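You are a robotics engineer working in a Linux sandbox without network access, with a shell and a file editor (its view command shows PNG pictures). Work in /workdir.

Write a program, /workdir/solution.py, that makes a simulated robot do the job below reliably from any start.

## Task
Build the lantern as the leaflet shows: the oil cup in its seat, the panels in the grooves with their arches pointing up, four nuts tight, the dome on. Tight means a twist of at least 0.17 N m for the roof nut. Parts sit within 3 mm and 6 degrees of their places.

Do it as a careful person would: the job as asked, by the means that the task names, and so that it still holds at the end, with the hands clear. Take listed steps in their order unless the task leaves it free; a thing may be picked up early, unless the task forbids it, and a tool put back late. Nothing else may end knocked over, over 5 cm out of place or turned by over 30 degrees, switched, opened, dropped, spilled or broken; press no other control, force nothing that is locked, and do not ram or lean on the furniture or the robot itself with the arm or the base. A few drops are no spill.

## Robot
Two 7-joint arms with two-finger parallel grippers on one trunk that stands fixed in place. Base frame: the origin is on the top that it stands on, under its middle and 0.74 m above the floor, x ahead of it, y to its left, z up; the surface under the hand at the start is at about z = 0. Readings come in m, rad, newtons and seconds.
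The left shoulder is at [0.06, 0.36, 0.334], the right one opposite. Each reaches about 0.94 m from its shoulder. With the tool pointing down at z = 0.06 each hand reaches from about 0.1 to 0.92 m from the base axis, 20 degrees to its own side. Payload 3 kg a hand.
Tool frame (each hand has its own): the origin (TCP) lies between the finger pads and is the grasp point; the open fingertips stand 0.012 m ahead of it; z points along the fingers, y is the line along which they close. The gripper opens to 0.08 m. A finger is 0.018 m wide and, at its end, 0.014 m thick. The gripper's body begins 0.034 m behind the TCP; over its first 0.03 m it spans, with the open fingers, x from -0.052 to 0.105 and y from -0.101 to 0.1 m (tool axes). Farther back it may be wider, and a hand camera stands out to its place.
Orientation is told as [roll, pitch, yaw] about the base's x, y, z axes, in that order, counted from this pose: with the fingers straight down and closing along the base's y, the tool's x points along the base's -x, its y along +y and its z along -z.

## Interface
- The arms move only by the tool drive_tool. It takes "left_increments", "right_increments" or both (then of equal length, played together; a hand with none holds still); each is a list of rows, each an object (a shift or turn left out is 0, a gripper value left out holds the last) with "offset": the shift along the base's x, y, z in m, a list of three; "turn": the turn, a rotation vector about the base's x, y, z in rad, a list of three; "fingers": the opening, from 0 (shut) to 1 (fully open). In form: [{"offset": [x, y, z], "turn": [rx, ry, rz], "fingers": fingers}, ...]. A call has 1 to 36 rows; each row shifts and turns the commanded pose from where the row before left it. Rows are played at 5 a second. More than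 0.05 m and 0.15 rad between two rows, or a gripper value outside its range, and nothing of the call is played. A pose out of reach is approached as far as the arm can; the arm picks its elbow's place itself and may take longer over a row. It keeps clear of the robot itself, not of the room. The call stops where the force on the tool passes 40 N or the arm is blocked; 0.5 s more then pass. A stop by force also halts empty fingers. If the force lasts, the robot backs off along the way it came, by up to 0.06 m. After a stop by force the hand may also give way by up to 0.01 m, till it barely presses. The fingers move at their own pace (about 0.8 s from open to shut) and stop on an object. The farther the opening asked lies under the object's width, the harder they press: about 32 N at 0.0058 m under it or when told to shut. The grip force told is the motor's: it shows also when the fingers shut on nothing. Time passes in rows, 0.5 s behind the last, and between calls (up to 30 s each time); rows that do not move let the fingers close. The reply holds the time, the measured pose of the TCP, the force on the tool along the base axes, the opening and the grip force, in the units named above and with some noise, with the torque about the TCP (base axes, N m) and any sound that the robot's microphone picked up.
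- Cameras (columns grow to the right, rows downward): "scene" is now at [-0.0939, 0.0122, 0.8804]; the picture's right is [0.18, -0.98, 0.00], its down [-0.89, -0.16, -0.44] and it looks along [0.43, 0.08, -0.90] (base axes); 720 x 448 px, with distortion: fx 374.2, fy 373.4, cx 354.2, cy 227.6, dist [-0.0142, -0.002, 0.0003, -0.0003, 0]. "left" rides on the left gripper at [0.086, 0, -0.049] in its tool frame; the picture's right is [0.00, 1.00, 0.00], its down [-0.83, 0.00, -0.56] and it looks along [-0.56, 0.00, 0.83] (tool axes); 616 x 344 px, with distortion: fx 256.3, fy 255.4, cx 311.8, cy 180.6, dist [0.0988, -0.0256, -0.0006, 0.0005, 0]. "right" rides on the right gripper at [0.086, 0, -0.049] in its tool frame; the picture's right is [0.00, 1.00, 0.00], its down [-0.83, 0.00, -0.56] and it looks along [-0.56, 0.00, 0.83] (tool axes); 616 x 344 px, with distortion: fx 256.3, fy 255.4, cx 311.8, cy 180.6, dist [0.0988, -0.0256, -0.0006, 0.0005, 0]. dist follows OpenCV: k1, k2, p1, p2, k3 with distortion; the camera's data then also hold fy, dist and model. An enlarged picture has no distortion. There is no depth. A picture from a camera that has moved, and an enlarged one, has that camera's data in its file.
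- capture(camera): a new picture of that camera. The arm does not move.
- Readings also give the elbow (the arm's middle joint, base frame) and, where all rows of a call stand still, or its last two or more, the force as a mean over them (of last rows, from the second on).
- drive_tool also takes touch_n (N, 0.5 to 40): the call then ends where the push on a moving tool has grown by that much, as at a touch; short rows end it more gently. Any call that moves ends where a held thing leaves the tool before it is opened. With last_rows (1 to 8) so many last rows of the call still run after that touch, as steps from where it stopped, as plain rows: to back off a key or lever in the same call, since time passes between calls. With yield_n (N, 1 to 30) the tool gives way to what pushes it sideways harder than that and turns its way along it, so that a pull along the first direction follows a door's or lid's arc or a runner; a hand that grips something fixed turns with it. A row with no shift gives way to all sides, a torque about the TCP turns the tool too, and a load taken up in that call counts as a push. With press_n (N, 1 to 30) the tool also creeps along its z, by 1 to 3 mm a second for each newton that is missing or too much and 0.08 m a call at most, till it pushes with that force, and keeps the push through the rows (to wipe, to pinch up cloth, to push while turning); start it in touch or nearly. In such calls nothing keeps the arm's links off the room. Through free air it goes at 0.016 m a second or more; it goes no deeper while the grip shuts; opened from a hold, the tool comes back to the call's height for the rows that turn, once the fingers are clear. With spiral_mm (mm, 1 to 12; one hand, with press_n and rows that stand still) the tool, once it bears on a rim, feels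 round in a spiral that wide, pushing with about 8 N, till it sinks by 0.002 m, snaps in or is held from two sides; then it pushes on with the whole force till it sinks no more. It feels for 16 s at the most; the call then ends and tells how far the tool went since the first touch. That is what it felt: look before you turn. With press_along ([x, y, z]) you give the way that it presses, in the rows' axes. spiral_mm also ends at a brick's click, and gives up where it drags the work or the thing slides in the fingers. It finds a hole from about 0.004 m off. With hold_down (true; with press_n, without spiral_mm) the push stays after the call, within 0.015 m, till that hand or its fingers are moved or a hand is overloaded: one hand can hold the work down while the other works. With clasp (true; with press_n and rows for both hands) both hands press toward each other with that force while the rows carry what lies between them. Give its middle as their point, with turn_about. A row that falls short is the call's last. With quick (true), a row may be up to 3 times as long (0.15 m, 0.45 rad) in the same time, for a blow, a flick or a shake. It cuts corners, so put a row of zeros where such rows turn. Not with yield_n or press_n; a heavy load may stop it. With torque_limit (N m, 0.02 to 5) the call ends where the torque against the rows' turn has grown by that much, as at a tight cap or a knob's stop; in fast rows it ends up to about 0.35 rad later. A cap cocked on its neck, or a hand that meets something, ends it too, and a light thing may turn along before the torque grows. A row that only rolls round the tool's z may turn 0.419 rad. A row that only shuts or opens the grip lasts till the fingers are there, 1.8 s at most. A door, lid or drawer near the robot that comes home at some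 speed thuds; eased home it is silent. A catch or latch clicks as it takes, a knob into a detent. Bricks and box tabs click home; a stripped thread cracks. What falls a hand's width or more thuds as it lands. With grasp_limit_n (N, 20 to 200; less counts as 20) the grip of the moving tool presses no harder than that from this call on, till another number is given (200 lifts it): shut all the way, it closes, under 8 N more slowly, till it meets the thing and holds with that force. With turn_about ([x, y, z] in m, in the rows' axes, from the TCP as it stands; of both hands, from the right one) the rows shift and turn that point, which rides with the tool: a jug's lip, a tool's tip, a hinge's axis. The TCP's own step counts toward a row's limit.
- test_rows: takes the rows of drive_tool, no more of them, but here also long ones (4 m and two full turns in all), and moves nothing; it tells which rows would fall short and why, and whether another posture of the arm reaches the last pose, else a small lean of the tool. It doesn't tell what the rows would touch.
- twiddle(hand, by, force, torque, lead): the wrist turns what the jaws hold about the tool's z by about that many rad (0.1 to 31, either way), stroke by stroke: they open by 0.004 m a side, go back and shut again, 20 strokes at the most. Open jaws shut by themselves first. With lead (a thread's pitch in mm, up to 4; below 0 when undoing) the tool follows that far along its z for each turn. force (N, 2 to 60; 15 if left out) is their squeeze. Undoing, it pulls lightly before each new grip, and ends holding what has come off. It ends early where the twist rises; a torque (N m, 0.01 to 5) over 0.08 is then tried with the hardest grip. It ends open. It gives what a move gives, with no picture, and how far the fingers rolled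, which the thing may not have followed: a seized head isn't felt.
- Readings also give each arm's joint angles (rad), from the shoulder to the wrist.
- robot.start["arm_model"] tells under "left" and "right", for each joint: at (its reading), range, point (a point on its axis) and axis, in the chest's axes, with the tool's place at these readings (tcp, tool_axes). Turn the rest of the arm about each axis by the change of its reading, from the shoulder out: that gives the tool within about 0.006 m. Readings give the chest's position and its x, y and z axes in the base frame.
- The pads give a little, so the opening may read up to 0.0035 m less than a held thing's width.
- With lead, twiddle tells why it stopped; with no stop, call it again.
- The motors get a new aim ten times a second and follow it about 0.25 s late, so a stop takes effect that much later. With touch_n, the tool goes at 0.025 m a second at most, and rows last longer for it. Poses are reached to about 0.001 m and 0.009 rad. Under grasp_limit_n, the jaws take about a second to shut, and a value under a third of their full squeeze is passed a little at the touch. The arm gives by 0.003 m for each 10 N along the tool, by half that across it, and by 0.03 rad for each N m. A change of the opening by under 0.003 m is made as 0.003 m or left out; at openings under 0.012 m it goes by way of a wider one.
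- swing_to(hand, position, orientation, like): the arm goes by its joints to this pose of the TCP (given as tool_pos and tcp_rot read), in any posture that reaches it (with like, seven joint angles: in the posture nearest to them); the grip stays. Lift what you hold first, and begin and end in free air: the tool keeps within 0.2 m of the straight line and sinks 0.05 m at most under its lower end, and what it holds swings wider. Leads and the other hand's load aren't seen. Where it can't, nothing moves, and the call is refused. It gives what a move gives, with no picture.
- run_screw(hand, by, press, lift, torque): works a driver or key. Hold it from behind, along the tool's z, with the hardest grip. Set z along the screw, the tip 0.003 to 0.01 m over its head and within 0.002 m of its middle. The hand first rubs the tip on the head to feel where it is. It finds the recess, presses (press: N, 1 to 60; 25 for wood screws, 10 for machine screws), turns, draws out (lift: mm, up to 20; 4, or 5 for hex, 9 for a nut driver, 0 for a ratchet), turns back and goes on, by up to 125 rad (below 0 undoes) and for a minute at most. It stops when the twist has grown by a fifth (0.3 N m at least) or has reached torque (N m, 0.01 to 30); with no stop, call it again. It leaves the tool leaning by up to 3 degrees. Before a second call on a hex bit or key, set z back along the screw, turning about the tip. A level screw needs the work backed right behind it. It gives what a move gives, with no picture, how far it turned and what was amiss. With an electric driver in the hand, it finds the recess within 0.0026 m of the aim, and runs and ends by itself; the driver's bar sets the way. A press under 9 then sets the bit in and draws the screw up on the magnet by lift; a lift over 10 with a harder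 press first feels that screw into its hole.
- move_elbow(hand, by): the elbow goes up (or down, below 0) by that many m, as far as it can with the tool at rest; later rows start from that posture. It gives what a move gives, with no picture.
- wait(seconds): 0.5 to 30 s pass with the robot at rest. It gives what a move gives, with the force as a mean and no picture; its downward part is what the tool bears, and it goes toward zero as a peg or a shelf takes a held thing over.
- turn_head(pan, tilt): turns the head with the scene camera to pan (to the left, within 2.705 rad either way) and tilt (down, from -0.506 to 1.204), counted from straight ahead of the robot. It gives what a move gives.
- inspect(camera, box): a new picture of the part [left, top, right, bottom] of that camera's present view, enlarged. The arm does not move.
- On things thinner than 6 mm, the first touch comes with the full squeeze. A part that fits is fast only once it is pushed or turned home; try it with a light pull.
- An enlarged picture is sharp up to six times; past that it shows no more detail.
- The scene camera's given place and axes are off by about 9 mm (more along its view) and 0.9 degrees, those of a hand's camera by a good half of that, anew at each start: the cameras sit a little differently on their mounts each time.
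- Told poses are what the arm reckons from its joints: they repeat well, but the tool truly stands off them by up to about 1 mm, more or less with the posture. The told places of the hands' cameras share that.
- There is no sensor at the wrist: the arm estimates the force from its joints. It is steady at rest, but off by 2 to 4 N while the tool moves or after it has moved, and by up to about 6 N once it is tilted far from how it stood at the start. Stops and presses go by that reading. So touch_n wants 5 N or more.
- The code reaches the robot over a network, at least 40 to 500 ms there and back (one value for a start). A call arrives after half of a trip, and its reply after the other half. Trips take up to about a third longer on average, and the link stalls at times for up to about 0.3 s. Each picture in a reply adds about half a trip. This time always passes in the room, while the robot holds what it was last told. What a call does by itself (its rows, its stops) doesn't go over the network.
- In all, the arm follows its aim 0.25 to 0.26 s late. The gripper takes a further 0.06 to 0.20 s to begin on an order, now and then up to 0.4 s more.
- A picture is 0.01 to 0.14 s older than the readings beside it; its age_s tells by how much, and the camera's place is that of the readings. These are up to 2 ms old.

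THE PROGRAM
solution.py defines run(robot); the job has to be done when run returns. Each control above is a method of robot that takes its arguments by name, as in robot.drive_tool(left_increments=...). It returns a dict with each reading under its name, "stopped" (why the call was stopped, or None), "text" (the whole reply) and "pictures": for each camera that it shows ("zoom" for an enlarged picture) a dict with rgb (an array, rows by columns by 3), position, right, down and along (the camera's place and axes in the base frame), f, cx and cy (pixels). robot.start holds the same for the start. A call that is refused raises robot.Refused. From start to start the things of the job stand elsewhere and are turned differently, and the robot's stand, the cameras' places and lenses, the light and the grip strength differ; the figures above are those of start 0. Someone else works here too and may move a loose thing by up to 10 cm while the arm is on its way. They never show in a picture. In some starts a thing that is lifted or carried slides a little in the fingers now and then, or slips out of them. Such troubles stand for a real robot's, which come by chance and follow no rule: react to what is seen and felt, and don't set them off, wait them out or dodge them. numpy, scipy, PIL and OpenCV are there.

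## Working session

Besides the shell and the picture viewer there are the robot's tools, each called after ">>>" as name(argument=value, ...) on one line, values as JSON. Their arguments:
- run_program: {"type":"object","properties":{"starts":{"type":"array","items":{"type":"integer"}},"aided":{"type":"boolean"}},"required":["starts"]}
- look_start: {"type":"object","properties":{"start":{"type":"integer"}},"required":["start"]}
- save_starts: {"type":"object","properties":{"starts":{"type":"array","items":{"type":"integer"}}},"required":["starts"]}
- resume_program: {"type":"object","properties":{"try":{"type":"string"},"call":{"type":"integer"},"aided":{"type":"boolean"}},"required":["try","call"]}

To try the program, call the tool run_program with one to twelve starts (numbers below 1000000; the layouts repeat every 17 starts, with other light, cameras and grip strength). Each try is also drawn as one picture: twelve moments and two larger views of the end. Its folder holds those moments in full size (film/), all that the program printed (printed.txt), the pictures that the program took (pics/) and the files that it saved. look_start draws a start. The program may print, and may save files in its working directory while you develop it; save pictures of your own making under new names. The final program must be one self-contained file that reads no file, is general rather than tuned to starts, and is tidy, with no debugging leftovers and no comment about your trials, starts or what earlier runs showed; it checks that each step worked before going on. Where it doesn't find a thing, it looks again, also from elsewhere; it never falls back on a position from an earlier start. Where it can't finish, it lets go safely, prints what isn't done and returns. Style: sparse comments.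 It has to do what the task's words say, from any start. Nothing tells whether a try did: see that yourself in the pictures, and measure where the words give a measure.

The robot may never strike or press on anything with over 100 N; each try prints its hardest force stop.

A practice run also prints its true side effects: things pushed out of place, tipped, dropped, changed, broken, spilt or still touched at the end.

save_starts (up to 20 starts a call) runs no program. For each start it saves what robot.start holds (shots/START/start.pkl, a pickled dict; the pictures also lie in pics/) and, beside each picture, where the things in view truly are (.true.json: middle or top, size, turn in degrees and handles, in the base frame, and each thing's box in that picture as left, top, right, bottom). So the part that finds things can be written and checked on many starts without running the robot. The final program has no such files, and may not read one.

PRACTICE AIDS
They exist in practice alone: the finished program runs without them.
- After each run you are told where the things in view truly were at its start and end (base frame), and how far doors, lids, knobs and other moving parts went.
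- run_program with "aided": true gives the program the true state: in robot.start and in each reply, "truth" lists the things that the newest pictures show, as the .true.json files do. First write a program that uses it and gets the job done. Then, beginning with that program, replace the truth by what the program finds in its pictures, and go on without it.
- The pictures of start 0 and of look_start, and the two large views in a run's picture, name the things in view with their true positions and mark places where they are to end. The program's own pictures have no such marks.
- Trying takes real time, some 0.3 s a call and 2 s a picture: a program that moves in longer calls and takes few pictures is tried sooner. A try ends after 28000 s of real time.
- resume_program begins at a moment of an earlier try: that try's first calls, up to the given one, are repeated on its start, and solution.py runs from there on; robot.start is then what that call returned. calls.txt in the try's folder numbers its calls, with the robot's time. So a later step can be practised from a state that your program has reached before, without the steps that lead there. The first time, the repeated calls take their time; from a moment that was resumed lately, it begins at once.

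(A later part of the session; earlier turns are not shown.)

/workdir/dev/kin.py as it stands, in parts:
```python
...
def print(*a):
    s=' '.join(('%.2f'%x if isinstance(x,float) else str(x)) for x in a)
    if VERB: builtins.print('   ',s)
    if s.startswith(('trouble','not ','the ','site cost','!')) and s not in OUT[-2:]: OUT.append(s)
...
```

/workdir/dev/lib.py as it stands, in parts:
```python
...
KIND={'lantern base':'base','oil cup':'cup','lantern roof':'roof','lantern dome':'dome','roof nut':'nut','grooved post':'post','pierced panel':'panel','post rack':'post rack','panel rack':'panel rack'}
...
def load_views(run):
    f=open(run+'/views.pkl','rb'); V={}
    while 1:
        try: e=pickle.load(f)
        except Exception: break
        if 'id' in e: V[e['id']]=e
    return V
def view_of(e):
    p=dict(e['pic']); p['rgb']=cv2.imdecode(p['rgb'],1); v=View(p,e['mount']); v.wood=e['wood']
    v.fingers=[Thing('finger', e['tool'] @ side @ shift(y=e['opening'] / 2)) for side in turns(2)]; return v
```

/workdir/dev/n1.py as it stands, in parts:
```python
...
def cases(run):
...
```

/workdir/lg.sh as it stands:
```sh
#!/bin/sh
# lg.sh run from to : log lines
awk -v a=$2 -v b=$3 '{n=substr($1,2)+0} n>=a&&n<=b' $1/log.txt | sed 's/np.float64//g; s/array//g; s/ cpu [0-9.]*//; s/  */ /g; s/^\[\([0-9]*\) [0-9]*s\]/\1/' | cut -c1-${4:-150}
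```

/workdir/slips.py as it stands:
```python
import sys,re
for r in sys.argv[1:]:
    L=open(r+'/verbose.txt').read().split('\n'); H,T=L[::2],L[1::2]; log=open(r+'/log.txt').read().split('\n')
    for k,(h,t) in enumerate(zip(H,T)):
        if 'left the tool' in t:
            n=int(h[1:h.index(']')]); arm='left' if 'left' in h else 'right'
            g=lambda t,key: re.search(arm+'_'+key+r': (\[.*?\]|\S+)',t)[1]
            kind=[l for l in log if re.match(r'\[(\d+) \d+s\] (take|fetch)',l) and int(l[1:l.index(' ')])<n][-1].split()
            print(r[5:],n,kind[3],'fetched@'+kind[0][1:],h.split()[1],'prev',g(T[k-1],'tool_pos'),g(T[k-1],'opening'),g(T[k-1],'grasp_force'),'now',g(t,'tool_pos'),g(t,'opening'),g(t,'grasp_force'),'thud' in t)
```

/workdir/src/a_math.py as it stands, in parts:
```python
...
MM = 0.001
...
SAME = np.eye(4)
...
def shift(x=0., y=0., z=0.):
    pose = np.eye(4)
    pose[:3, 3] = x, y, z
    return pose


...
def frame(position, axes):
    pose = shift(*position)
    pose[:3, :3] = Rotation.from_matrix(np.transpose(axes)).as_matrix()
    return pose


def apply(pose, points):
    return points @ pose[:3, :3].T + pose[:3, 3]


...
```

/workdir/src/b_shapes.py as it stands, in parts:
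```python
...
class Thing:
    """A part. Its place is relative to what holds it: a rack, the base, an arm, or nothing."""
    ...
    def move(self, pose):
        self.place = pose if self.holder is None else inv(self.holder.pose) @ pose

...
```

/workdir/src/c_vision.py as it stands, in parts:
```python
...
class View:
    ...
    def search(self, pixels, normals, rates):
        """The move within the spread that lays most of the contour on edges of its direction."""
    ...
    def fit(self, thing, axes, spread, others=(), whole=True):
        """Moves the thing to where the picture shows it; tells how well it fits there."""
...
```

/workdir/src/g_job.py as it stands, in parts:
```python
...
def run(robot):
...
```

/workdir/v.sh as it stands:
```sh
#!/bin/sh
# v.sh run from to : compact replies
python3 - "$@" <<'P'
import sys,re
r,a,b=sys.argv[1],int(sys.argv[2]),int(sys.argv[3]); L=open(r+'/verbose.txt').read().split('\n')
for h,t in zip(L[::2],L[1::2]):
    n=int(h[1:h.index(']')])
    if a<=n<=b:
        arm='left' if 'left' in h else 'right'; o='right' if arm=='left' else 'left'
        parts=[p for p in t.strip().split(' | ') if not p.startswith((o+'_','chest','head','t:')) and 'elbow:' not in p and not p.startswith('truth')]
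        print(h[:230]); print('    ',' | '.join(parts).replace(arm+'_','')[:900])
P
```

View /workdir/v/a.png

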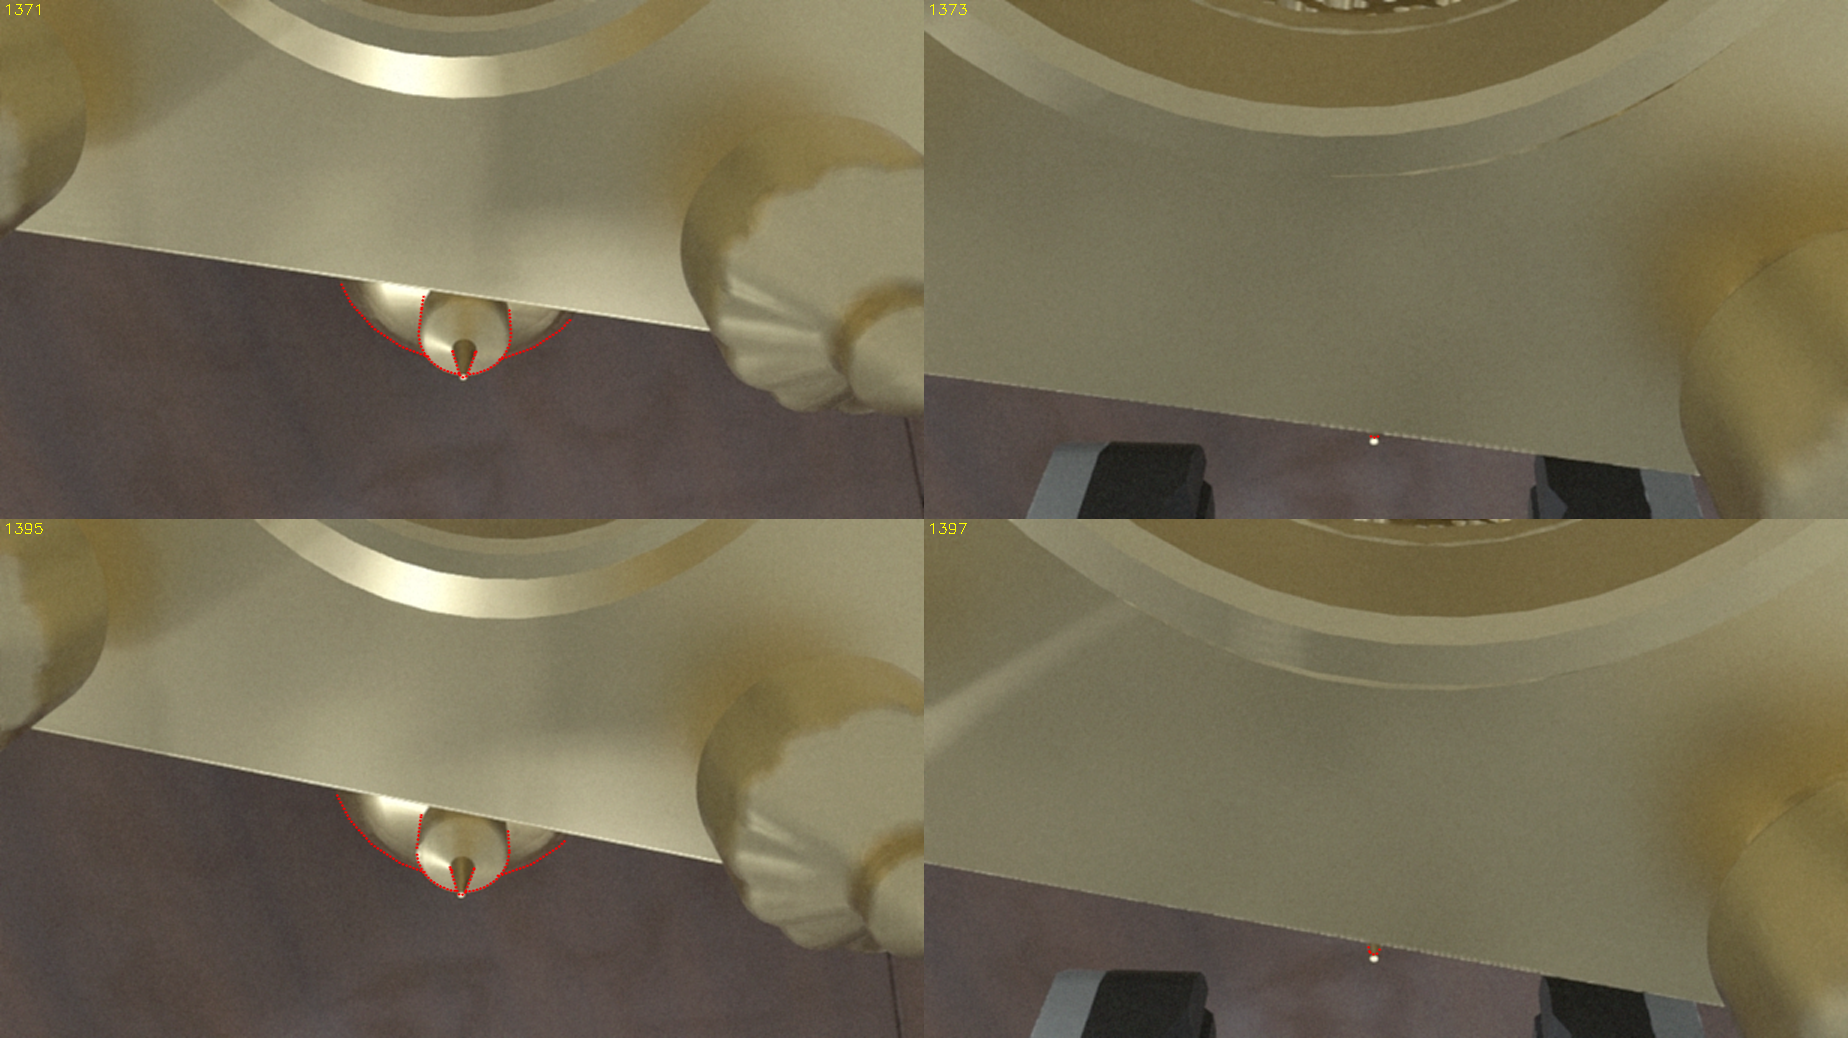

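```bash
cd /workdir; ./lg.sh runs/037_start54 40 52; echo ...; ./lg.sh runs/037_start54 596 640 | grep -v merit; ./v.sh runs/037_start54 612 626 | cut -c1-420
```

```text
43 fit v43 nut 0.71 mv [ 1. -1.1 0. ] [0. 0. 0.] err [ 1.7 -0.8 -0.3] 0.0 tilt 0.0/0
43 prepare nut
43 make_room nut
43 stand_up nut 
43 choose ('nut', 5.3)
43 lay_down nut 
43 choose ('nut', 3.52, 'right', ([-1.58, 0.7 , 1.27, 2.56, -1.17, 0.73, 0.31]), 'pinch 1 tilt 0')
43 approach nut 
48 fit v48 nut 0.10 mv [ 6.6 -12.6 0. ] [-0. -0. 4.8] err [-33.1 15.4 0.3] 0.0 tilt 93.0/93
48 ## trouble: the nut is not where it was
48 recover 
51 seek nut
...
596 STOP twiddle the twist at the wrist rose to the torque asked for
596 ## twiddle the twist at the wrist rose to the torque asked for
596 release left nut base 
600 fit v600 base 0.54 mv [-4.1 -0.6 0. ] [ 0. 0. -3.8] err [0.9 1.5 0. ] 2.0 tilt 0.0/0
600 fit v600 nut 0.65 mv [0.6 0.7 0. ] [0. 0. 0.] err [ 0.8 0.9 -1.3] 0.0 tilt 0.0/0
600 fit v600 nut 0.29 mv [-0. -0. 4.] [0. 0. 0.] err [0.1 0.2 9.7] 0.0 tilt 0.0/0
600 choose ('nut', 1.23, 'left', ([ 1.03, 0.67, 0.04, 1.76, -0.04, 0.71, -0.48]), 'pinch 0 tilt 0')
600 approach nut 
603 fit v603 nut 0.65 mv [-0.1 1.2 0. ] [0. 0. 0.] err [ 1.8 1.9 -0.3] 0.0 tilt 0.0/0
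605 fit v605 nut 0.52 mv [-0.3 0.3 0. ] [0. 0. 0.] err [ 1.5 2.2 -0.3] 0.0 tilt 0.0/0
605 take nut 
612 insert left nut 
613 fit v613 nut* 0.51 mv [ 0.8 -0.3 -0. ] [ 0. 0. -0.] err [-0.1 2.2 0.1] 0.0 tilt 0.2/0
613 fit v613 nut* 0.41 mv [-0. 0. 3.3] [0. 0. 0.] err [-0.8 2.4 0.4] 0.0 tilt 0.2/0
613 fit v613 nut* 0.52 mv [ 0.6 -0. -0. ] [ 0. 0. -0.] err [-0.2 2.4 0.4] 0.0 tilt 0.2/0
613 fit v613 nut* 0.42 mv [-0. 0. -1.8] [0. 0. 0.] err [ -0.8 2.4 -12.7] 0.0 tilt 0.2/0
613 fit v613 nut* 0.43 mv [ 0.1 0. -0. ] [ 0. -0. -0.] err [ -0.7 2.5 -12.7] 0.0 tilt 0.2/0
613 fit v613 base 0.56 mv [-0.5 -0.3 -0. ] [ 0. 0. -1.2] err [0.4 1.2 0. ] 0.9 tilt 0.0/0
615 fit v615 nut* 0.54 mv [ 0.4 -0.5 0. ] [-0. 0. -0.] err [-0.4 0.3 -0.5] 0.0 tilt 0.1/0
615 fit v615 nut* 0.44 mv [0. 0. 3.5] [ 0. -0. -0.] err [-0.9 0.8 -0. ] 0.0 tilt 0.1/0
615 fit v615 nut* 0.56 mv [-0.1 -0.4 -0. ] [-0. 0. -0.] err [-1. 0.4 -0. ] 0.0 tilt 0.1/0
615 fit v615 nut* 0.18 mv [0. 0. 2.7] [ 0. -0. -0.] err [-0.9 0.8 -8.7] 0.0 tilt 0.1/0
615 fit v615 nut* 0.20 mv [-0.1 -0.2 -0. ] [-0. -0. -0.] err [-1. 0.6 -8.7] 0.0 tilt 0.1/0
615 fit v615 base 0.50 mv [-0.9 -0.5 0. ] [ 0. 0. -0.] err [-0.5 0.7 0. ] 0.9 tilt 0.0/0
616 fit v616 nut* 0.50 mv [ 0.1 -0. -0. ] [ 0. 0. -0.] err [-0.3 0.2 -0.5] 0.0 tilt 0.1/0
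616 fit v616 roof 0.63 mv [-0.3 -0.1 -0. ] [0. 0. 0.6] err [-0.1 0.6 -0. ] -0.1 tilt 0.0/0
621 ## nut left [2.4 1.8 6.8] [1.5 2.3 4.7]
622 ## nut felt [-6. 6.9 5.4] [ 5.5 -6.9 8.5]
622 screw left nut 
624 ## trouble: the left hand fell short of its goal
624 recover nut
627 return_to nut
627 approach nut 
631 fit v631 base 0.59 mv [-3.4 5. -0. ] [0. 0. 3.8] err [ 1. -0.3 0. ] 0.7 tilt 0.0/0
633 fit v633 nut 0.18 mv [0.7 1.3 0. ] [ 0. 0. -0.] err [ 3.7 0.7 -6.3] 0.0 tilt 0.0/1
633 ## trouble: the nut is not in its place in the base
633 recover nut
636 seek nut
[612] swing_to {'hand': 'left', 'position': [0.28, 0.057, 0.194], 'orientation': [0.0, -0.0, -1.012], 'like': [0.954, -0.281, -0.011, 2.785, -0.005, 0.637, -0.064]} 
     tool_pos: [0.28, 0.0577, 0.1936] | tcp_rot: [-0.002, 0.002, -1.014] | contact_force: [-0.3, 0.6, 0.3] | wrist_torque: [0.04, -0.09, 0.05] | opening: 0.0242 | grasp_force: 39.2 | joint angles: [0.92, -0.281, 0.024, 2.786, 0.012, 0.641, -0.082]
[614] drive_tool {'left_increments': '7 rows sum [ -0.16  -1.79 -48.4 ] [ 0.03 -0.17 46.24] []'} 
     tool_pos: [0.2801, 0.0545, 0.146] | tcp_rot: [0.0, -0.002, -0.208] | contact_force: [0.2, 1.3, 0.6] | wrist_torque: [-0.05, 0.1, 0.27] | opening: 0.0242 | grasp_force: 38.9 | joint angles: [0.799, -0.131, 0.157, 2.801, 0.044, 0.468, 0.709] | left joints allow a turn about the tool's z of: [4.538, -1.396]
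[617] drive_tool {'left_increments': '1 rows sum [-2.54  1.07 -4.8 ] [0.03 0.08 0.65] []'} 
     tool_pos: [0.2775, 0.0562, 0.1408] | tcp_rot: [0.0, -0.002, -0.192] | contact_force: [-1.2, -0.5, 1.3] | wrist_torque: [0.17, -0.12, 0.21] | opening: 0.0242 | grasp_force: 38.8 | joint angles: [0.799, -0.122, 0.161, 2.812, 0.042, 0.45, 0.728] | left joints allow a turn about the tool's z of: [4.538, -1.396]
[618] drive_tool {'left_increments': '1 rows sum [ 0.06 -0.63 -2.6 ] [ 0.03  0.08 -0.27] []'} 
     tool_pos: [0.278, 0.0547, 0.1389] | tcp_rot: [0.0, -0.002, -0.194] | contact_force: [-0.4, 1.2, 1.0] | wrist_torque: [-0.09, 0.01, 0.18] | opening: 0.0242 | grasp_force: 39.1 | joint angles: [0.798, -0.112, 0.162, 2.808, 0.04, 0.443, 0.731] | left joints allow a turn about the tool's z of: [4.363, -1.396]
[619] drive_tool {'left_increments': '1 rows sum [-0.44  0.87 -3.7 ] [ 0.03  0.08 -0.16] []'} 
     tool_pos: [0.2765, 0.0561, 0.1347] | tcp_rot: [0.0, -0.002, -0.202] | contact_force: [-0.7, 0.4, 0.6] | wrist_torque: [0.03, -0.12, 0.2] | opening: 0.0242 | grasp_force: 38.7 | joint angles: [0.798, -0.101, 0.162, 2.813, 0.037, 0.428, 0.724] | left joints allow a turn about the tool's z of: [4.363, -1.396]
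[620] drive_tool {'left_increments': '4 rows sum [ 1.06 -0.53 -6.5 ] [0.03 0.08 0.3 ] []', 'touch_n': 6} 
     tool_pos: [0.2783, 0.0558, 0.1313] | tcp_rot: [0.002, 0.003, -0.195] | contact_force: [-1.0, 1.4, 2.1] | wrist_torque: [-0.1, -0.1, 0.12] | opening: 0.0242 | grasp_force: 39.2 | joint angles: [0.794, -0.084, 0.162, 2.806, 0.037, 0.422, 0.726] | left joints allow a turn about the tool's z of: [4.363, -1.396] | stopped in row 4 (left hand): the force on the tool changed by as much as was asked; the commanded pose 
[621] drive_tool {'left_increments': '12 rows sum [0 0 0] [  0.     0.   -95.68] []', 'turn_about': [0.002, -0.0, -0.016], 'press_n': 5, 'press_along': [0, 0, -1]} 
     tool_pos: [0.28, 0.0574, 0.131] | tcp_rot: [0.007, 0.009, -1.861] | contact_force: [1.5, 2.3, 4.7] | wrist_torque: [-0.17, -0.2, 0.09] | opening: 0.0242 | grasp_force: 38.6 | joint angles: [0.876, -0.084, 0.07, 2.81, -0.014, 0.417, -0.904] | left joints allow a turn about the tool's z of: [2.793, -2.967]
[622] drive_tool {'left_increments': '3 rows sum [0 0 0] [0. 0. 0.] []', 'press_n': 8, 'press_along': [0, 0, -1], 'spiral_mm': 4} 
     tool_pos: [0.2716, 0.0625, 0.1296] | tcp_rot: [0.014, -0.004, -1.885] | contact_force: [5.5, -6.9, 8.5] | mean force: [-1.13, 1.14, 8.21] | wrist_torque: [-0.11, -0.34, 0.15] | opening: 0.0242 | grasp_force: 38.9 | joint angles: [0.873, -0.106, 0.086, 2.847, 0.009, 0.387, -0.935] | left joints allow a turn about the tool's z of: [2.793, -3.142] | the left tool went since the first touch: [-0.0089, 0.0052, -0.001
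[623] drive_tool {'left_increments': '1 rows sum [0 0 0] [0. 0. 0.] [0.3875]'} 
     tool_pos: [0.2718, 0.0624, 0.1297] | tcp_rot: [0.012, -0.002, -1.887] | contact_force: [-1.5, 0.3, 1.6] | mean force: [-1.34, 0.17, 1.64] | wrist_torque: [0.05, -0.17, 0.15] | opening: 0.0313 | grasp_force: 0.0 | joint angles: [0.873, -0.105, 0.084, 2.845, 0.009, 0.391, -0.937] | left joints allow a turn about the tool's z of: [2.793, -3.142]
[624] drive_tool {'left_increments': '1 rows sum [-0.43 -1.58 -2.2 ] [0.32 0.62 0.11] []'} 
     tool_pos: [0.2692, 0.0645, 0.1239] | tcp_rot: [-0.007, 0.0, -1.887] | contact_force: [1.4, -0.1, 2.2] | wrist_torque: [-0.09, -0.11, 0.27] | opening: 0.0316 | grasp_force: 1.2 | joint angles: [0.878, -0.089, 0.082, 2.845, 0.026, 0.391, -0.951] | left joints allow a turn about the tool's z of: [2.793, -2.967]
[625] drive_tool {'left_increments': '5 rows sum [ 0.   0.  96.1] [0. 0. 0.] []'} 
     tool_pos: [0.2683, 0.0648, 0.2201] | tcp_rot: [-0.007, 0.002, -1.885] | contact_force: [-0.1, 0.4, 0.5] | wrist_torque: [0.05, 0.07, -0.06] | opening: 0.0313 | grasp_force: 0.1 | joint angles: [0.883, -0.391, 0.079, 2.798, 0.049, 0.74, -0.967] | left joints allow a turn about the tool's z of: [3.491, -3.84]
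[626] drive_tool {'left_increments': '1 rows sum [0 0 0] [0. 0. 0.] [1.0]'} 
     tool_pos: [0.2683, 0.0646, 0.2197] | tcp_rot: [-0.009, 0.011, -1.886] | contact_force: [-1.7, -1.1, 0.9] | mean force: [-0.95, -0.75, 0.76] | wrist_torque: [0.19, -0.05, -0.05] | opening: 0.08 | grasp_force: 0.2 | joint angles: [0.881, -0.386, 0.084, 2.793, 0.042, 0.749, -0.96] | left joints allow a turn about the tool's z of: [3.491, -3.84]
```

```bash
cd /workdir; ./lg.sh runs/037_start53 900 960 | grep -v merit | head -70; python3 slips.py runs/037_start53; ./v.sh runs/037_start53 910 917 | cut -c1-330
```

```text
900 STOP twiddle the twist at the wrist rose to the torque asked for
900 ## twiddle the twist at the wrist rose to the torque asked for
900 release left nut base 
904 fit v904 base 0.53 mv [ 0.2 2.3 -0. ] [ 0. 0. -0.3] err [-0.5 -1.2 0. ] 0.5 tilt 0.0/0
904 fit v904 nut 0.78 mv [ 0.2 -0. 0. ] [ 0. 0. -0.] err [-0.3 0.1 -0.3] 0.0 tilt 0.0/0
904 fit v904 nut 0.79 mv [ 0.1 0.1 -6.7] [ 0. 0. -0.] err [-0.3 0.3 -0. ] 0.0 tilt 0.0/0
904 choose ('nut', 1.13, 'left', ([ 0.25, 0.57, 0.35, 2. , -0.32, 0.63, 0.55]), 'pinch 0 tilt 0')
904 approach nut 
907 fit v907 nut 0.70 mv [-1.8 0.5 0. ] [0. 0. 0.] err [-0.9 1. -0.3] 0.0 tilt 0.0/0
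909 fit v909 nut 0.56 mv [-0. 0.1 0. ] [0. 0. 0.] err [-0.9 1.1 -0.3] 0.0 tilt 0.0/0
909 take nut 
917 insert left nut 
918 fit v918 nut* 0.50 mv [-0.3 1.5 0. ] [ 0. -0. -0.] err [-0.1 3. 2.7] 0.0 tilt 0.3/0
918 fit v918 nut* 0.54 mv [ 0. -0. 1.4] [ 0. -0. 0.] err [0.2 1.6 1.1] 0.0 tilt 0.3/0
918 fit v918 nut* 0.55 mv [-0.1 -0.1 0. ] [ 0. 0. -0.] err [0.1 1.5 1.1] 0.0 tilt 0.3/0
918 fit v918 nut* 0.25 mv [ 0. -0. 1.] [ 0. -0. 0.] err [ 0.2 1.6 -7.3] 0.0 tilt 0.3/0
918 fit v918 nut* 0.25 mv [-0.1 -0. 0. ] [ 0. -0. -0.] err [ 0.1 1.5 -7.3] 0.0 tilt 0.3/0
918 fit v918 base 0.67 mv [-0.1 -0.2 0. ] [0. 0. 0.5] err [-0.7 -1.4 0. ] 1.0 tilt 0.0/0
920 fit v920 nut* 0.61 mv [-0.6 0.7 0. ] [0. 0. 0.] err [-2.2 1.8 2.6] 0.0 tilt 0.3/0
920 fit v920 nut* 0.55 mv [0. 0. 2.] [ 0. -0. 0.] err [-1.6 1.2 1.6] 0.0 tilt 0.3/0
920 fit v920 nut* 0.60 mv [0.2 0.1 0. ] [0. 0. 0.] err [-1.4 1.3 1.6] 0.0 tilt 0.3/0
920 fit v920 nut* 0.28 mv [0. 0. 2.3] [ 0. -0. 0.] err [-1.6 1.2 -6.1] 0.0 tilt 0.3/0
920 fit v920 nut* 0.30 mv [-0. -0.2 -0. ] [-0. 0. 0.] err [-1.6 1. -6.1] 0.0 tilt 0.3/0
920 fit v920 base 0.62 mv [ 0. -0.2 0. ] [0. 0. 0.1] err [-0.7 -1.5 0. ] 1.0 tilt 0.0/0
921 fit v921 nut* 0.49 mv [-0.5 0.4 0. ] [0. 0. 0.] err [-2.7 2.2 2.6] 0.0 tilt 0.3/0
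921 fit v921 roof 0.67 mv [-0.3 0. 0. ] [0. 0. 0.1] err [ 0.1 -0. -0. ] 0.5 tilt 0.0/0
926 ## nut left [-3.9 -1.3 11.1] [-1.9 0.6 6.3]
927 ## nut felt [-2.3 6.9 9.2] [-5.6 -4.1 8.3]
932 fit v932 nut* 0.34 mv [ 0.2 -0.1 -0. ] [0. 0. 0.] err [-8.5 5.6 -1.4] 0.0 tilt 0.1/1
932 fit v932 nut* 0.34 mv [-0. 0. 3.4] [ 0. -0. 0.] err [-8.7 5.7 -1. ] 0.0 tilt 0.1/1
932 fit v932 nut* 0.34 mv [ 0.1 -0. -0. ] [-0. -0. 0.] err [-8.6 5.7 -1. ] 0.0 tilt 0.1/1
932 fit v932 nut* 0.25 mv [-0. 0. -0.5] [ 0. -0. 0.] err [ -8.7 5.7 -12.9] 0.0 tilt 0.1/1
932 fit v932 nut* 0.27 mv [-0. -0.1 -0. ] [ 0. -0. -0.] err [ -8.7 5.6 -12.9] 0.0 tilt 0.1/1
932 fit v932 base 0.61 mv [ 4. -0.1 0. ] [0. 0. 5.8] err [-0.7 -0.6 0. ] 0.8 tilt 0.0/0
933 fit v933 nut* 0.28 mv [ 0.3 -0. 0. ] [ 0. 0. -0.] err [-8.2 5.6 -1.4] 0.0 tilt 0.1/1
933 fit v933 roof 0.68 mv [-0.1 -0.1 0. ] [0. 0. 0.3] err [-0.1 -0.3 -0. ] -0.4 tilt 0.0/0
938 ## nut left [-3.9 -0.5 6.5] [-1.3 0.5 4.5]
938 screw left nut 
944 ## twiddle None
947 ## twiddle None
950 ## twiddle None
953 ## twiddle None
956 ## twiddle None
959 ## twiddle None
037_start53 1348 dome fetched@1340 swing_to prev [0.3448, -0.194, 0.213] 0.0147 21.9 now [0.367, -0.1265, 0.2341] 0.0 15.6 True
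[910] drive_tool {'left_increments': '1 rows sum [ -0.13  -0.42 -12.65] [-0.11  0.03  0.05] []'} 
     tool_pos: [0.5589, 0.0219, 0.0441] | tcp_rot: [-0.007, 0.0, -0.26] | contact_force: [-1.0, 0.6, -0.9] | wrist_torque: [-0.06, -0.26, 0.1] | opening: 0.0382 | grasp_force: 0.0 | joint angles: [0.286, 0.653, 0.298, 1.988, -0.339, 0.546, 0.559] | left joints allow a turn about the tool's z of: [4.712, -2.269]
[911] drive_tool {'left_increments': '7 rows sum [  0.17   0.18 -27.6 ] [ 0.39 -0.1   0.05] []', 'touch_n': 7} 
     tool_pos: [0.5594, 0.0219, 0.0162] | tcp_rot: [0.002, 0.002, -0.26] | contact_force: [-1.4, 2.0, 1.6] | wrist_torque: [-0.07, -0.28, 0.18] | opening: 0.0382 | grasp_force: 0.0 | joint angles: [0.314, 0.716, 0.267, 1.958, -0.361, 0.515, 0.576] | left joints allow a turn about the tool's z of: [4.712, -2.269]
[912] drive_tool {'left_increments': '1 rows sum [0 0 0] [0. 0. 0.] [0.0]'} 
     tool_pos: [0.5594, 0.0218, 0.0163] | tcp_rot: [0.002, 0.002, -0.26] | contact_force: [-1.4, 2.1, 1.7] | mean force: [-1.45, 2.04, 1.65] | wrist_torque: [-0.06, -0.27, 0.18] | opening: 0.0245 | grasp_force: 21.5 | joint angles: [0.314, 0.716, 0.267, 1.958, -0.363, 0.515, 0.576] | left joints allow a turn about the tool's z o
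[913] drive_tool {'left_increments': '2 rows sum [0. 0. 4.] [0. 0. 0.] []'} 
     tool_pos: [0.5593, 0.0218, 0.0204] | tcp_rot: [0.002, 0.002, -0.26] | contact_force: [-1.3, 1.9, 0.1] | wrist_torque: [-0.11, -0.14, -0.07] | opening: 0.0245 | grasp_force: 22.2 | joint angles: [0.311, 0.705, 0.271, 1.963, -0.36, 0.52, 0.574] | left joints allow a turn about the tool's z of: [4.712, -2.269]
[914] drive_tool {'left_increments': '4 rows sum [ 0.  0. 16.] [0. 0. 0.] []'} 
     tool_pos: [0.559, 0.0218, 0.0366] | tcp_rot: [0.002, 0.002, -0.26] | contact_force: [-0.7, 0.6, -1.0] | wrist_torque: [-0.03, -0.09, -0.16] | opening: 0.0245 | grasp_force: 22.5 | joint angles: [0.302, 0.668, 0.284, 1.977, -0.346, 0.545, 0.565] | left joints allow a turn about the tool's z of: [4.712, -2.269]
[915] drive_tool {'left_increments': '2 rows sum [ 0.  0. 50.] [0. 0. 0.] []'} 
     tool_pos: [0.5592, 0.0222, 0.0868] | tcp_rot: [0.002, 0.002, -0.26] | contact_force: [-2.3, 1.2, -1.3] | wrist_torque: [-0.14, -0.36, 0.05] | opening: 0.0245 | grasp_force: 21.9 | joint angles: [0.271, 0.559, 0.326, 2.007, -0.297, 0.623, 0.532] | left joints allow a turn about the tool's z of: [4.712, -2.269]
[916] swing_to {'hand': 'left', 'position': [0.558, 0.022, 0.137], 'orientation': [0.002, 0.002, -0.262], 'like': [0.24, 0.459, 0.367, 2.015, -0.247, 0.712, 0.499]} 
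     tool_pos: [0.5583, 0.0215, 0.1363] | tcp_rot: [0.002, 0.002, -0.26] | contact_force: [-1.1, 1.9, -0.9] | wrist_torque: [-0.28, -0.21, -0.1] | opening: 0.0243 | grasp_force: 22.0 | joint angles: [0.244, 0.459, 0.361, 2.016, -0.244, 0.71, 0.499]
[917] swing_to {'hand': 'left', 'position': [0.38, -0.036, 0.194], 'orientation': [-0.0, -0.0, -1.37], 'like': [0.773, 0.091, 0.119, 2.349, -0.017, 0.702, -0.467]} 
     tool_pos: [0.3803, -0.0358, 0.1943] | tcp_rot: [-0.004, 0.002, -1.37] | contact_force: [-2.0, 1.0, -1.6] | wrist_torque: [-0.02, -0.2, 0.03] | opening: 0.0243 | grasp_force: 22.0 | joint angles: [0.747, 0.091, 0.143, 2.349, -0.016, 0.705, -0.468]
```

```bash
cd /workdir; cat dev/lib.py; cat dev/n1.py | head -40; cat dev/ed.py; ls runs | tr '\n' ' '; du -sh runs; df -h /workdir | tail -1
```

```text
import glob,pickle,sys,time
for f in sorted(glob.glob('/workdir/src/*.py')): exec(compile(open(f).read(),f,'exec'))
np.set_printoptions(precision=2,suppress=True,linewidth=170)
def paint(v,P,k=2,col=(255,0,0),im=None,gamma=.75):
    if im is None: im=cv2.resize((255*(v.rgb/255)**gamma).astype(np.uint8),None,fx=k,fy=k,interpolation=cv2.INTER_CUBIC)
    for u in v.project(P):
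        if np.all(np.abs(u)<5000): cv2.circle(im,tuple(((u+.5)*k*16-8).astype(int)),12,col,-1,cv2.LINE_AA,4)
    return im
def sheet(ims,cols,f='/workdir/v/a.png'):
    h=max(i.shape[0] for i in ims); w=max(i.shape[1] for i in ims)
    ims=[np.pad(i,((0,h-i.shape[0]),(0,w-i.shape[1]),(0,0))) for i in ims]; ims+=[ims[0]*0]*(-len(ims)%cols)
    cv2.imwrite(f,np.vstack([np.hstack(ims[i:i+cols]) for i in range(0,len(ims),cols)])[...,::-1])
def six(M): return np.r_[M[:3,3],Rotation.from_matrix(M[:3,:3]).as_rotvec()]
def M6(x): return shift(*x[:3])@spin(*x[3:])
def tool_of(pic): 
    T=np.eye(4); T[:3,3],T[:3,:3]=pic['pose']; return T
KIND={'lantern base':'base','oil cup':'cup','lantern roof':'roof','lantern dome':'dome','roof nut':'nut','grooved post':'post','pierced panel':'panel','post rack':'post rack','panel rack':'panel rack'}
def true_things(truth):
    out=[]; by={}
    for t in truth: by.setdefault(t['name'],[]).append(t)
    for n,L in by.items():
        k=KIND.get(n)
        if k in('post','panel'):
            if len(L)==4: out.append(Thing(k+' rack',shift(*np.mean([t['centre'] for t in L],0)[:2])@spin(z=L[0]['yaw']*DEG)))
        elif k and 'rack' not in k:
            for t in L:
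                T=shift(*t['centre'][:2])@spin(z=t['yaw']*DEG)
                out.append(Thing(k,T@shift(-.0167,0,.0132)@spin(y=93*DEG) if k=='nut' else T))
    return out
def all_truth(V):
    out=[]
    for pic in V.values():
        for t in pic['truth']:
            if not any(u['name']==t['name'] and norm(np.subtract(u['centre'],t['centre']))<.01 for u in out): out.append(t)
    return out
def finger_mount(pic):
    T=tool_of(pic); mount=SAME
    for it in range(3):
        v=View(pic,mount); P,W=v.dots(apply(T,np.vstack([PAD_EDGES,PAD_EDGES*[1,-1,1]])),500)
        mv,sup=v.align(P,W,frame(T[:3,3],v.pose[:3,:3].T),np.array([.01,.01,.018,.03,.03,.03])/(1+it)); mount=mount@inv(v.pose)@inv(mv)@v.pose
    return mount
def wood_of(v):
    g=np.stack(np.meshgrid(np.arange(.2,.5,.005),np.arange(-.4,.45,.005),0),-1).reshape(-1,3); u=v.project(g); u=u[v.shows(u)].astype(int)
    return np.median(v.tints()[u[:,1],u[:,0]],0)
def load_views(run):
    f=open(run+'/views.pkl','rb'); V={}
    while 1:
        try: e=pickle.load(f)
        except Exception: break
        if 'id' in e: V[e['id']]=e
    return V
def view_of(e):
    p=dict(e['pic']); p['rgb']=cv2.imdecode(p['rgb'],1); v=View(p,e['mount']); v.wood=e['wood']
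    v.fingers=[Thing('finger', e['tool'] @ side @ shift(y=e['opening'] / 2)) for side in turns(2)]; return v
# bench of locate/refine/measure fits on round parts: python3 dev/n1.py runs...
import os,re; os.environ['OMP_NUM_THREADS']=os.environ['OPENBLAS_NUM_THREADS']='1'
exec(open('/workdir/dev/lib.py').read())
MID={'cup':13,'dome':39,'nut':16.7}
def cases(run):
    V=load_views(run); seen=set()
    for l in open(run+'/log.txt'):
        m=re.search(r'fit v(\d+) (nut|dome)(\*?) ',l)
        if not m or (m[1],m[2]) in seen or int(m[1]) not in V: continue
        seen.add((m[1],m[2])); e=V[int(m[1])]; v=view_of(e); kind=m[2]
        known=[Thing(k,p) for k,p,h in e['state']]
        for t in known: t.load=[]
        L=[(t,h) for t,(k,p,h) in zip(known,e['state']) if k==kind and (h in('left','right'))==bool(m[3])]
        if not L: continue
        t,h=min(L,key=lambda th:norm(v.project(cloud([th[0]]).mean(0))-v.size/2))
        if h=='base': continue
        T=[u for u in e['truth'] if KIND.get(u['name'])==kind]
        if not T: continue
        c=apply(t.pose,np.array([0,0,MID[kind]*MM])); u=min(T,key=lambda u:norm(c-u['centre']))
        if norm(c-u['centre'])<.012: yield run[5:]+':'+m[1],e,v,t,known,np.array(u['centre']),bool(m[3])
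def one(run):
    out=[]; S={k:SHAPES[k].sharp.copy() for k in('nut','dome')}
    for name,e,v,t,known,c,held in cases(run):
        b=t.pose; row=[]
        for var in (0,1,2):
            for k in S:
                z=SHAPES[k].edges[:,0,2]
                SHAPES[k].sharp=S[k]&([True,False,z<(.0035 if k=='nut' else .0105)][var])
            t.move(b)
            if held: s=v.fit(t,e['tool'],[0.001, 0.0006, 0, 0.003, 0.003, 0],known)
            else:
                sp=.014; s=v.fit(t,shift(*cloud([t]).mean(0)),[sp,sp,0,0,0,(not upright(t))*sp*12],known)
            row+=[s,*((apply(t.pose,np.array([0,0,MID[t.kind]*MM]))-c)[:2]/MM)]
        out.append((name,t.kind+'*'*held+('U' if upright(t) else 'L'),row))
    for k in S: SHAPES[k].sharp=S[k]
    return out
import multiprocessing as mp
with mp.Pool(2) as p: R=sum(p.map(one,sys.argv[1:],1),[])
pickle.dump(R,open('/tmp/n1.pkl','wb'))
for k in sorted({r[1] for r in R}):
def sub(f,a,b,n=1):
    s=open(f).read(); assert a in s,(f,a); open(f,'w').write(s.replace(a,b) if n==0 else s.replace(a,b,n))
def between(f,a,b,new):
    s=open(f).read(); i=s.index(a); j=s.index(b,i) if b else len(s); open(f,'w').write(s[:i]+new+s[j:])
A,B,C,D,E,F,G=['/workdir/src/'+n+'.py' for n in 'a_math b_shapes c_vision d_arm e_cell f_job g_job'.split()]
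002_start2 003_start2 004_start2 005_start2 006_start1 006_start14 006_start16 006_start6 006_start8 007_start2 008_start2 009_start18 009_start2 009_start31 009_start42 010_start2 010_start23 010_start35 010_start48 011_start5 012_start5 013_start5 014_start5 015_start5 016_start5 017_start5 018_start5 019_start5 020_start5 021_start5 022_start5 023_start21 023_start5 024_start5 024_start9 025_start0 025_start1 025_start14 025_start3 025_start4 025_start6 025_start7 025_start8 026_start7 027_start9 028_start9 029_start9 030_start9 031_start10 031_start11 031_start12 031_start13 031_start15 031_start16 031_start2 032_start1 032_start3 032_start4 032_start5 033_start14 033_start2 033_start9 034_start0 034_start1 034_start14 034_start15 034_start6 034_start8 035_start6 036_start15 037_start52 037_start53 037_start54 037_start55 037_start57 037_start59 038_start53 3.4G	runs
/dev/vda        252G  4.9G   77G   6% /
```

```bash
cd /workdir; cat > dev/n2.py <<'E'
import os,re; os.environ['OMP_NUM_THREADS']=os.environ['OPENBLAS_NUM_THREADS']='1'
exec(open('/workdir/dev/lib.py').read())
MID={'cup':13,'dome':39,'nut':16.7}
def one(run):
    if not os.path.exists(run+'/views.pkl'): return []
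    V=load_views(run); out=[]; cur=None; cases=[]
    for l in open(run+'/log.txt'):
        m=re.search(r'insert (left|right) (nut|cup|dome)',l)
        if m: cur=dict(kind=m[2],ids=[],ref=None); continue
        if cur is None: continue
        m=re.search(r'fit v(\d+) (nut|cup|dome)\*',l)
        if m and int(m[1]) not in cur['ids']: cur['ids'].append(int(m[1]))
        m=re.search(r'fit v(\d+) (roof|base) .*err \[([^\]]*)\]',l)
        if m: cur['ref']=np.array(m[3].split(),float)
        m=re.search(r'## \w+ left \[([^\]]*)\]',l)
        if m: cur['left']=np.array(m[1].split(),float); cases.append(cur); cur=None
        if 'trouble' in l: cur=None
    for c in cases:
        if len(c['ids'])!=3 or c['ref'] is None: continue
        row=[]; views=[view_of(V[i]) for i in c['ids']]
        for var in range(3):
            place=None
            for n,(i,v) in enumerate(zip(c['ids'],views)):
                e=V[i]; known=[Thing(k,p) for k,p,h in e['state']]
                for t in known: t.load=[]
                t=[t for t,(k,p,h) in zip(known,e['state']) if h in('left','right')][0]; T=e['tool']
                if place is not None: t.move(T@place)
                before=t.pose; tried=[]
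                for drop in ((0,.003,.011) if n<2 else (0,)) if var==0 else ((0,.008) if n<2 else (0,)):
                    t.move(shift(z=-drop)@before)
                    if var==0:
                        if drop: v.fit(t,SAME,[0,0,.004,0,0,0],known)
                        s=v.fit(t,T,[.001,.0006,0,.003,.003,0],known)-.03*bool(drop)-8*drop
                    else:
                        ax=frame(T[:3,3],[np.cross(T[:3,1],[0,0,1]),T[:3,1],[0,0,1]])
                        s=v.fit(t,ax,[0 if var==1 else .0003,.0006,.004,0,0,0],known)-8*drop
                    tried.append((s,t.pose))
                s,p=max(tried,key=lambda a:a[0]); t.move(p); place=inv(T)@p
            ce=apply(p,np.array([0,0,MID[t.kind]*MM])); L=[u for u in e['truth'] if KIND.get(u['name'])==t.kind]
            if not L: break
            err=(ce-min(L,key=lambda u:norm(ce-u['centre']))['centre'])/MM
            miss=err-np.r_[c['ref'][:2],0]; row+=[s,*(miss@T[:3,:3])[:2],err[2]]
        else: out.append((run[5:]+':%d'%c['ids'][0],c['kind'],row,c['left']))
    return out
import multiprocessing as mp
with mp.Pool(2) as p: R=sum(p.map(one,sys.argv[1:],1),[])
for k in MID:
    A=np.array([r[2] for r in R if r[1]==k]); print(k,len(A))
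    for var in range(3):
        a=A[:,4*var:4*var+4]; print('  var',var,'mean',a.mean(0),'sd',a.std(0),'min',a.min(0),'max',a.max(0))
for r in R:
    if r[1]=='nut' and np.abs(np.array(r[2])[[1,2,5,6]]).max()>1.6: print(r[0],np.round(r[2],1),r[3])
E
time python3 dev/n2.py runs/031_* runs/032_* runs/033_* runs/034_* runs/037_*
```

```text
cup 12
  var 0 mean [ 0.68  0.05  0.32 -0.57] sd [0.09 1.14 0.3  0.74] min [ 0.52 -2.75 -0.38 -1.9 ] max [0.81 2.08 0.72 0.38]
  var 1 mean [ 0.64  0.08  0.34 -0.48] sd [0.1  1.   0.32 0.71] min [ 0.47 -2.26 -0.35 -1.66] max [0.78 2.11 0.75 0.71]
  var 2 mean [ 0.71 -0.32  0.29 -0.78] sd [0.09 0.87 0.28 0.6 ] min [ 0.54 -2.71 -0.35 -1.86] max [0.88 0.85 0.7  0.02]
dome 9
  var 0 mean [ 0.68  0.45  0.09 -0.07] sd [0.04 0.63 0.31 0.55] min [ 0.6  -0.64 -0.27 -1.31] max [0.72 1.61 0.57 0.69]
  var 1 mean [0.64 0.66 0.08 0.04] sd [0.06 0.88 0.29 1.62] min [ 0.53 -1.26 -0.42 -2.73] max [0.74 1.75 0.53 3.58]
  var 2 mean [ 0.67  0.59  0.1  -0.07] sd [0.04 0.6  0.28 0.74] min [ 0.58 -0.62 -0.29 -1.42] max [0.74 1.71 0.62 0.94]
nut 41
  var 0 mean [0.56 0.78 0.02 0.2 ] sd [0.05 1.06 0.46 0.8 ] min [ 0.46 -2.51 -0.81 -1.32] max [0.65 3.52 0.91 2.6 ]
  var 1 mean [ 0.56  0.53 -0.   -0.06] sd [0.06 1.07 0.49 0.69] min [ 0.4  -1.74 -0.98 -1.53] max [0.66 2.66 0.9  1.16]
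  var 2 mean [ 0.56  0.58 -0.01  0.04] sd [0.05 1.01 0.47 0.65] min [ 0.41 -1.68 -0.96 -1.48] max [0.66 2.65 0.81 1.23]
034_start1:1617 [ 0.5  2.1 -0.5  0.9  0.5  2.3 -0.5  1.   0.6  2.1 -0.5  0.8] [-1.4  1.4  5.4]
034_start14:652 [ 0.5  2.8  0.9  0.8  0.5  0.6  0.8 -0.9  0.5  0.7  0.8 -0.9] [-1.7 -3.4  6.4]
034_start15:602 [ 0.5  1.9 -0.1  1.2  0.6  1.6 -0.1  0.9  0.6  1.5 -0.1  0.8] [ 1.5 -0.9  6.5]
037_start52:445 [ 0.6  0.6 -0.4 -0.5  0.6  2.2 -0.8  0.9  0.6  2.1 -0.8  0.8] [0.1 1.1 6.8]
037_start52:591 [ 0.6  1.7 -0.2  1.3  0.6  0.9 -0.2  0.7  0.6  1.  -0.2  0.7] [1.1 0.1 7. ]
037_start53:805 [ 0.6  1.7 -0.3  0.5  0.6  1.9 -0.3  0.6  0.6  1.8 -0.3  0.6] [1.4 0.1 7.3]
037_start53:918 [0.5 3.5 0.4 2.6 0.5 0.5 0.  0.1 0.5 0.6 0.  0.1] [-3.9 -1.3 11.1]
037_start53:1112 [ 0.5  2.3  0.2  1.   0.4  2.7  0.5 -1.   0.5  2.6  0.2  1.2] [ 0.1 -0.3  6.9]
037_start55:498 [ 0.6  1.5  0.3 -0.8  0.6  1.7  0.4 -0.6  0.6  1.8  0.4 -0.5] [0.9 0.6 5.8]
037_start55:600 [ 0.6  1.6 -0.7  0.1  0.7  2.5 -0.7  0.8  0.7  2.5 -0.7  0.8] [-1.3 -0.1  6.9]
037_start57:657 [ 0.6  1.  -0.8 -0.6  0.6  1.9 -1.   0.1  0.6  1.8 -1.   0. ] [-0.4  1.2  6.5]
037_start59:875 [ 0.5 -2.5  0.4 -1.3  0.5 -1.7  0.4 -0.6  0.5 -1.7  0.4 -0.5] [1.1 0.5 3.7]
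real	0m31.630s
user	0m58.235s
sys	0m1.322s
```

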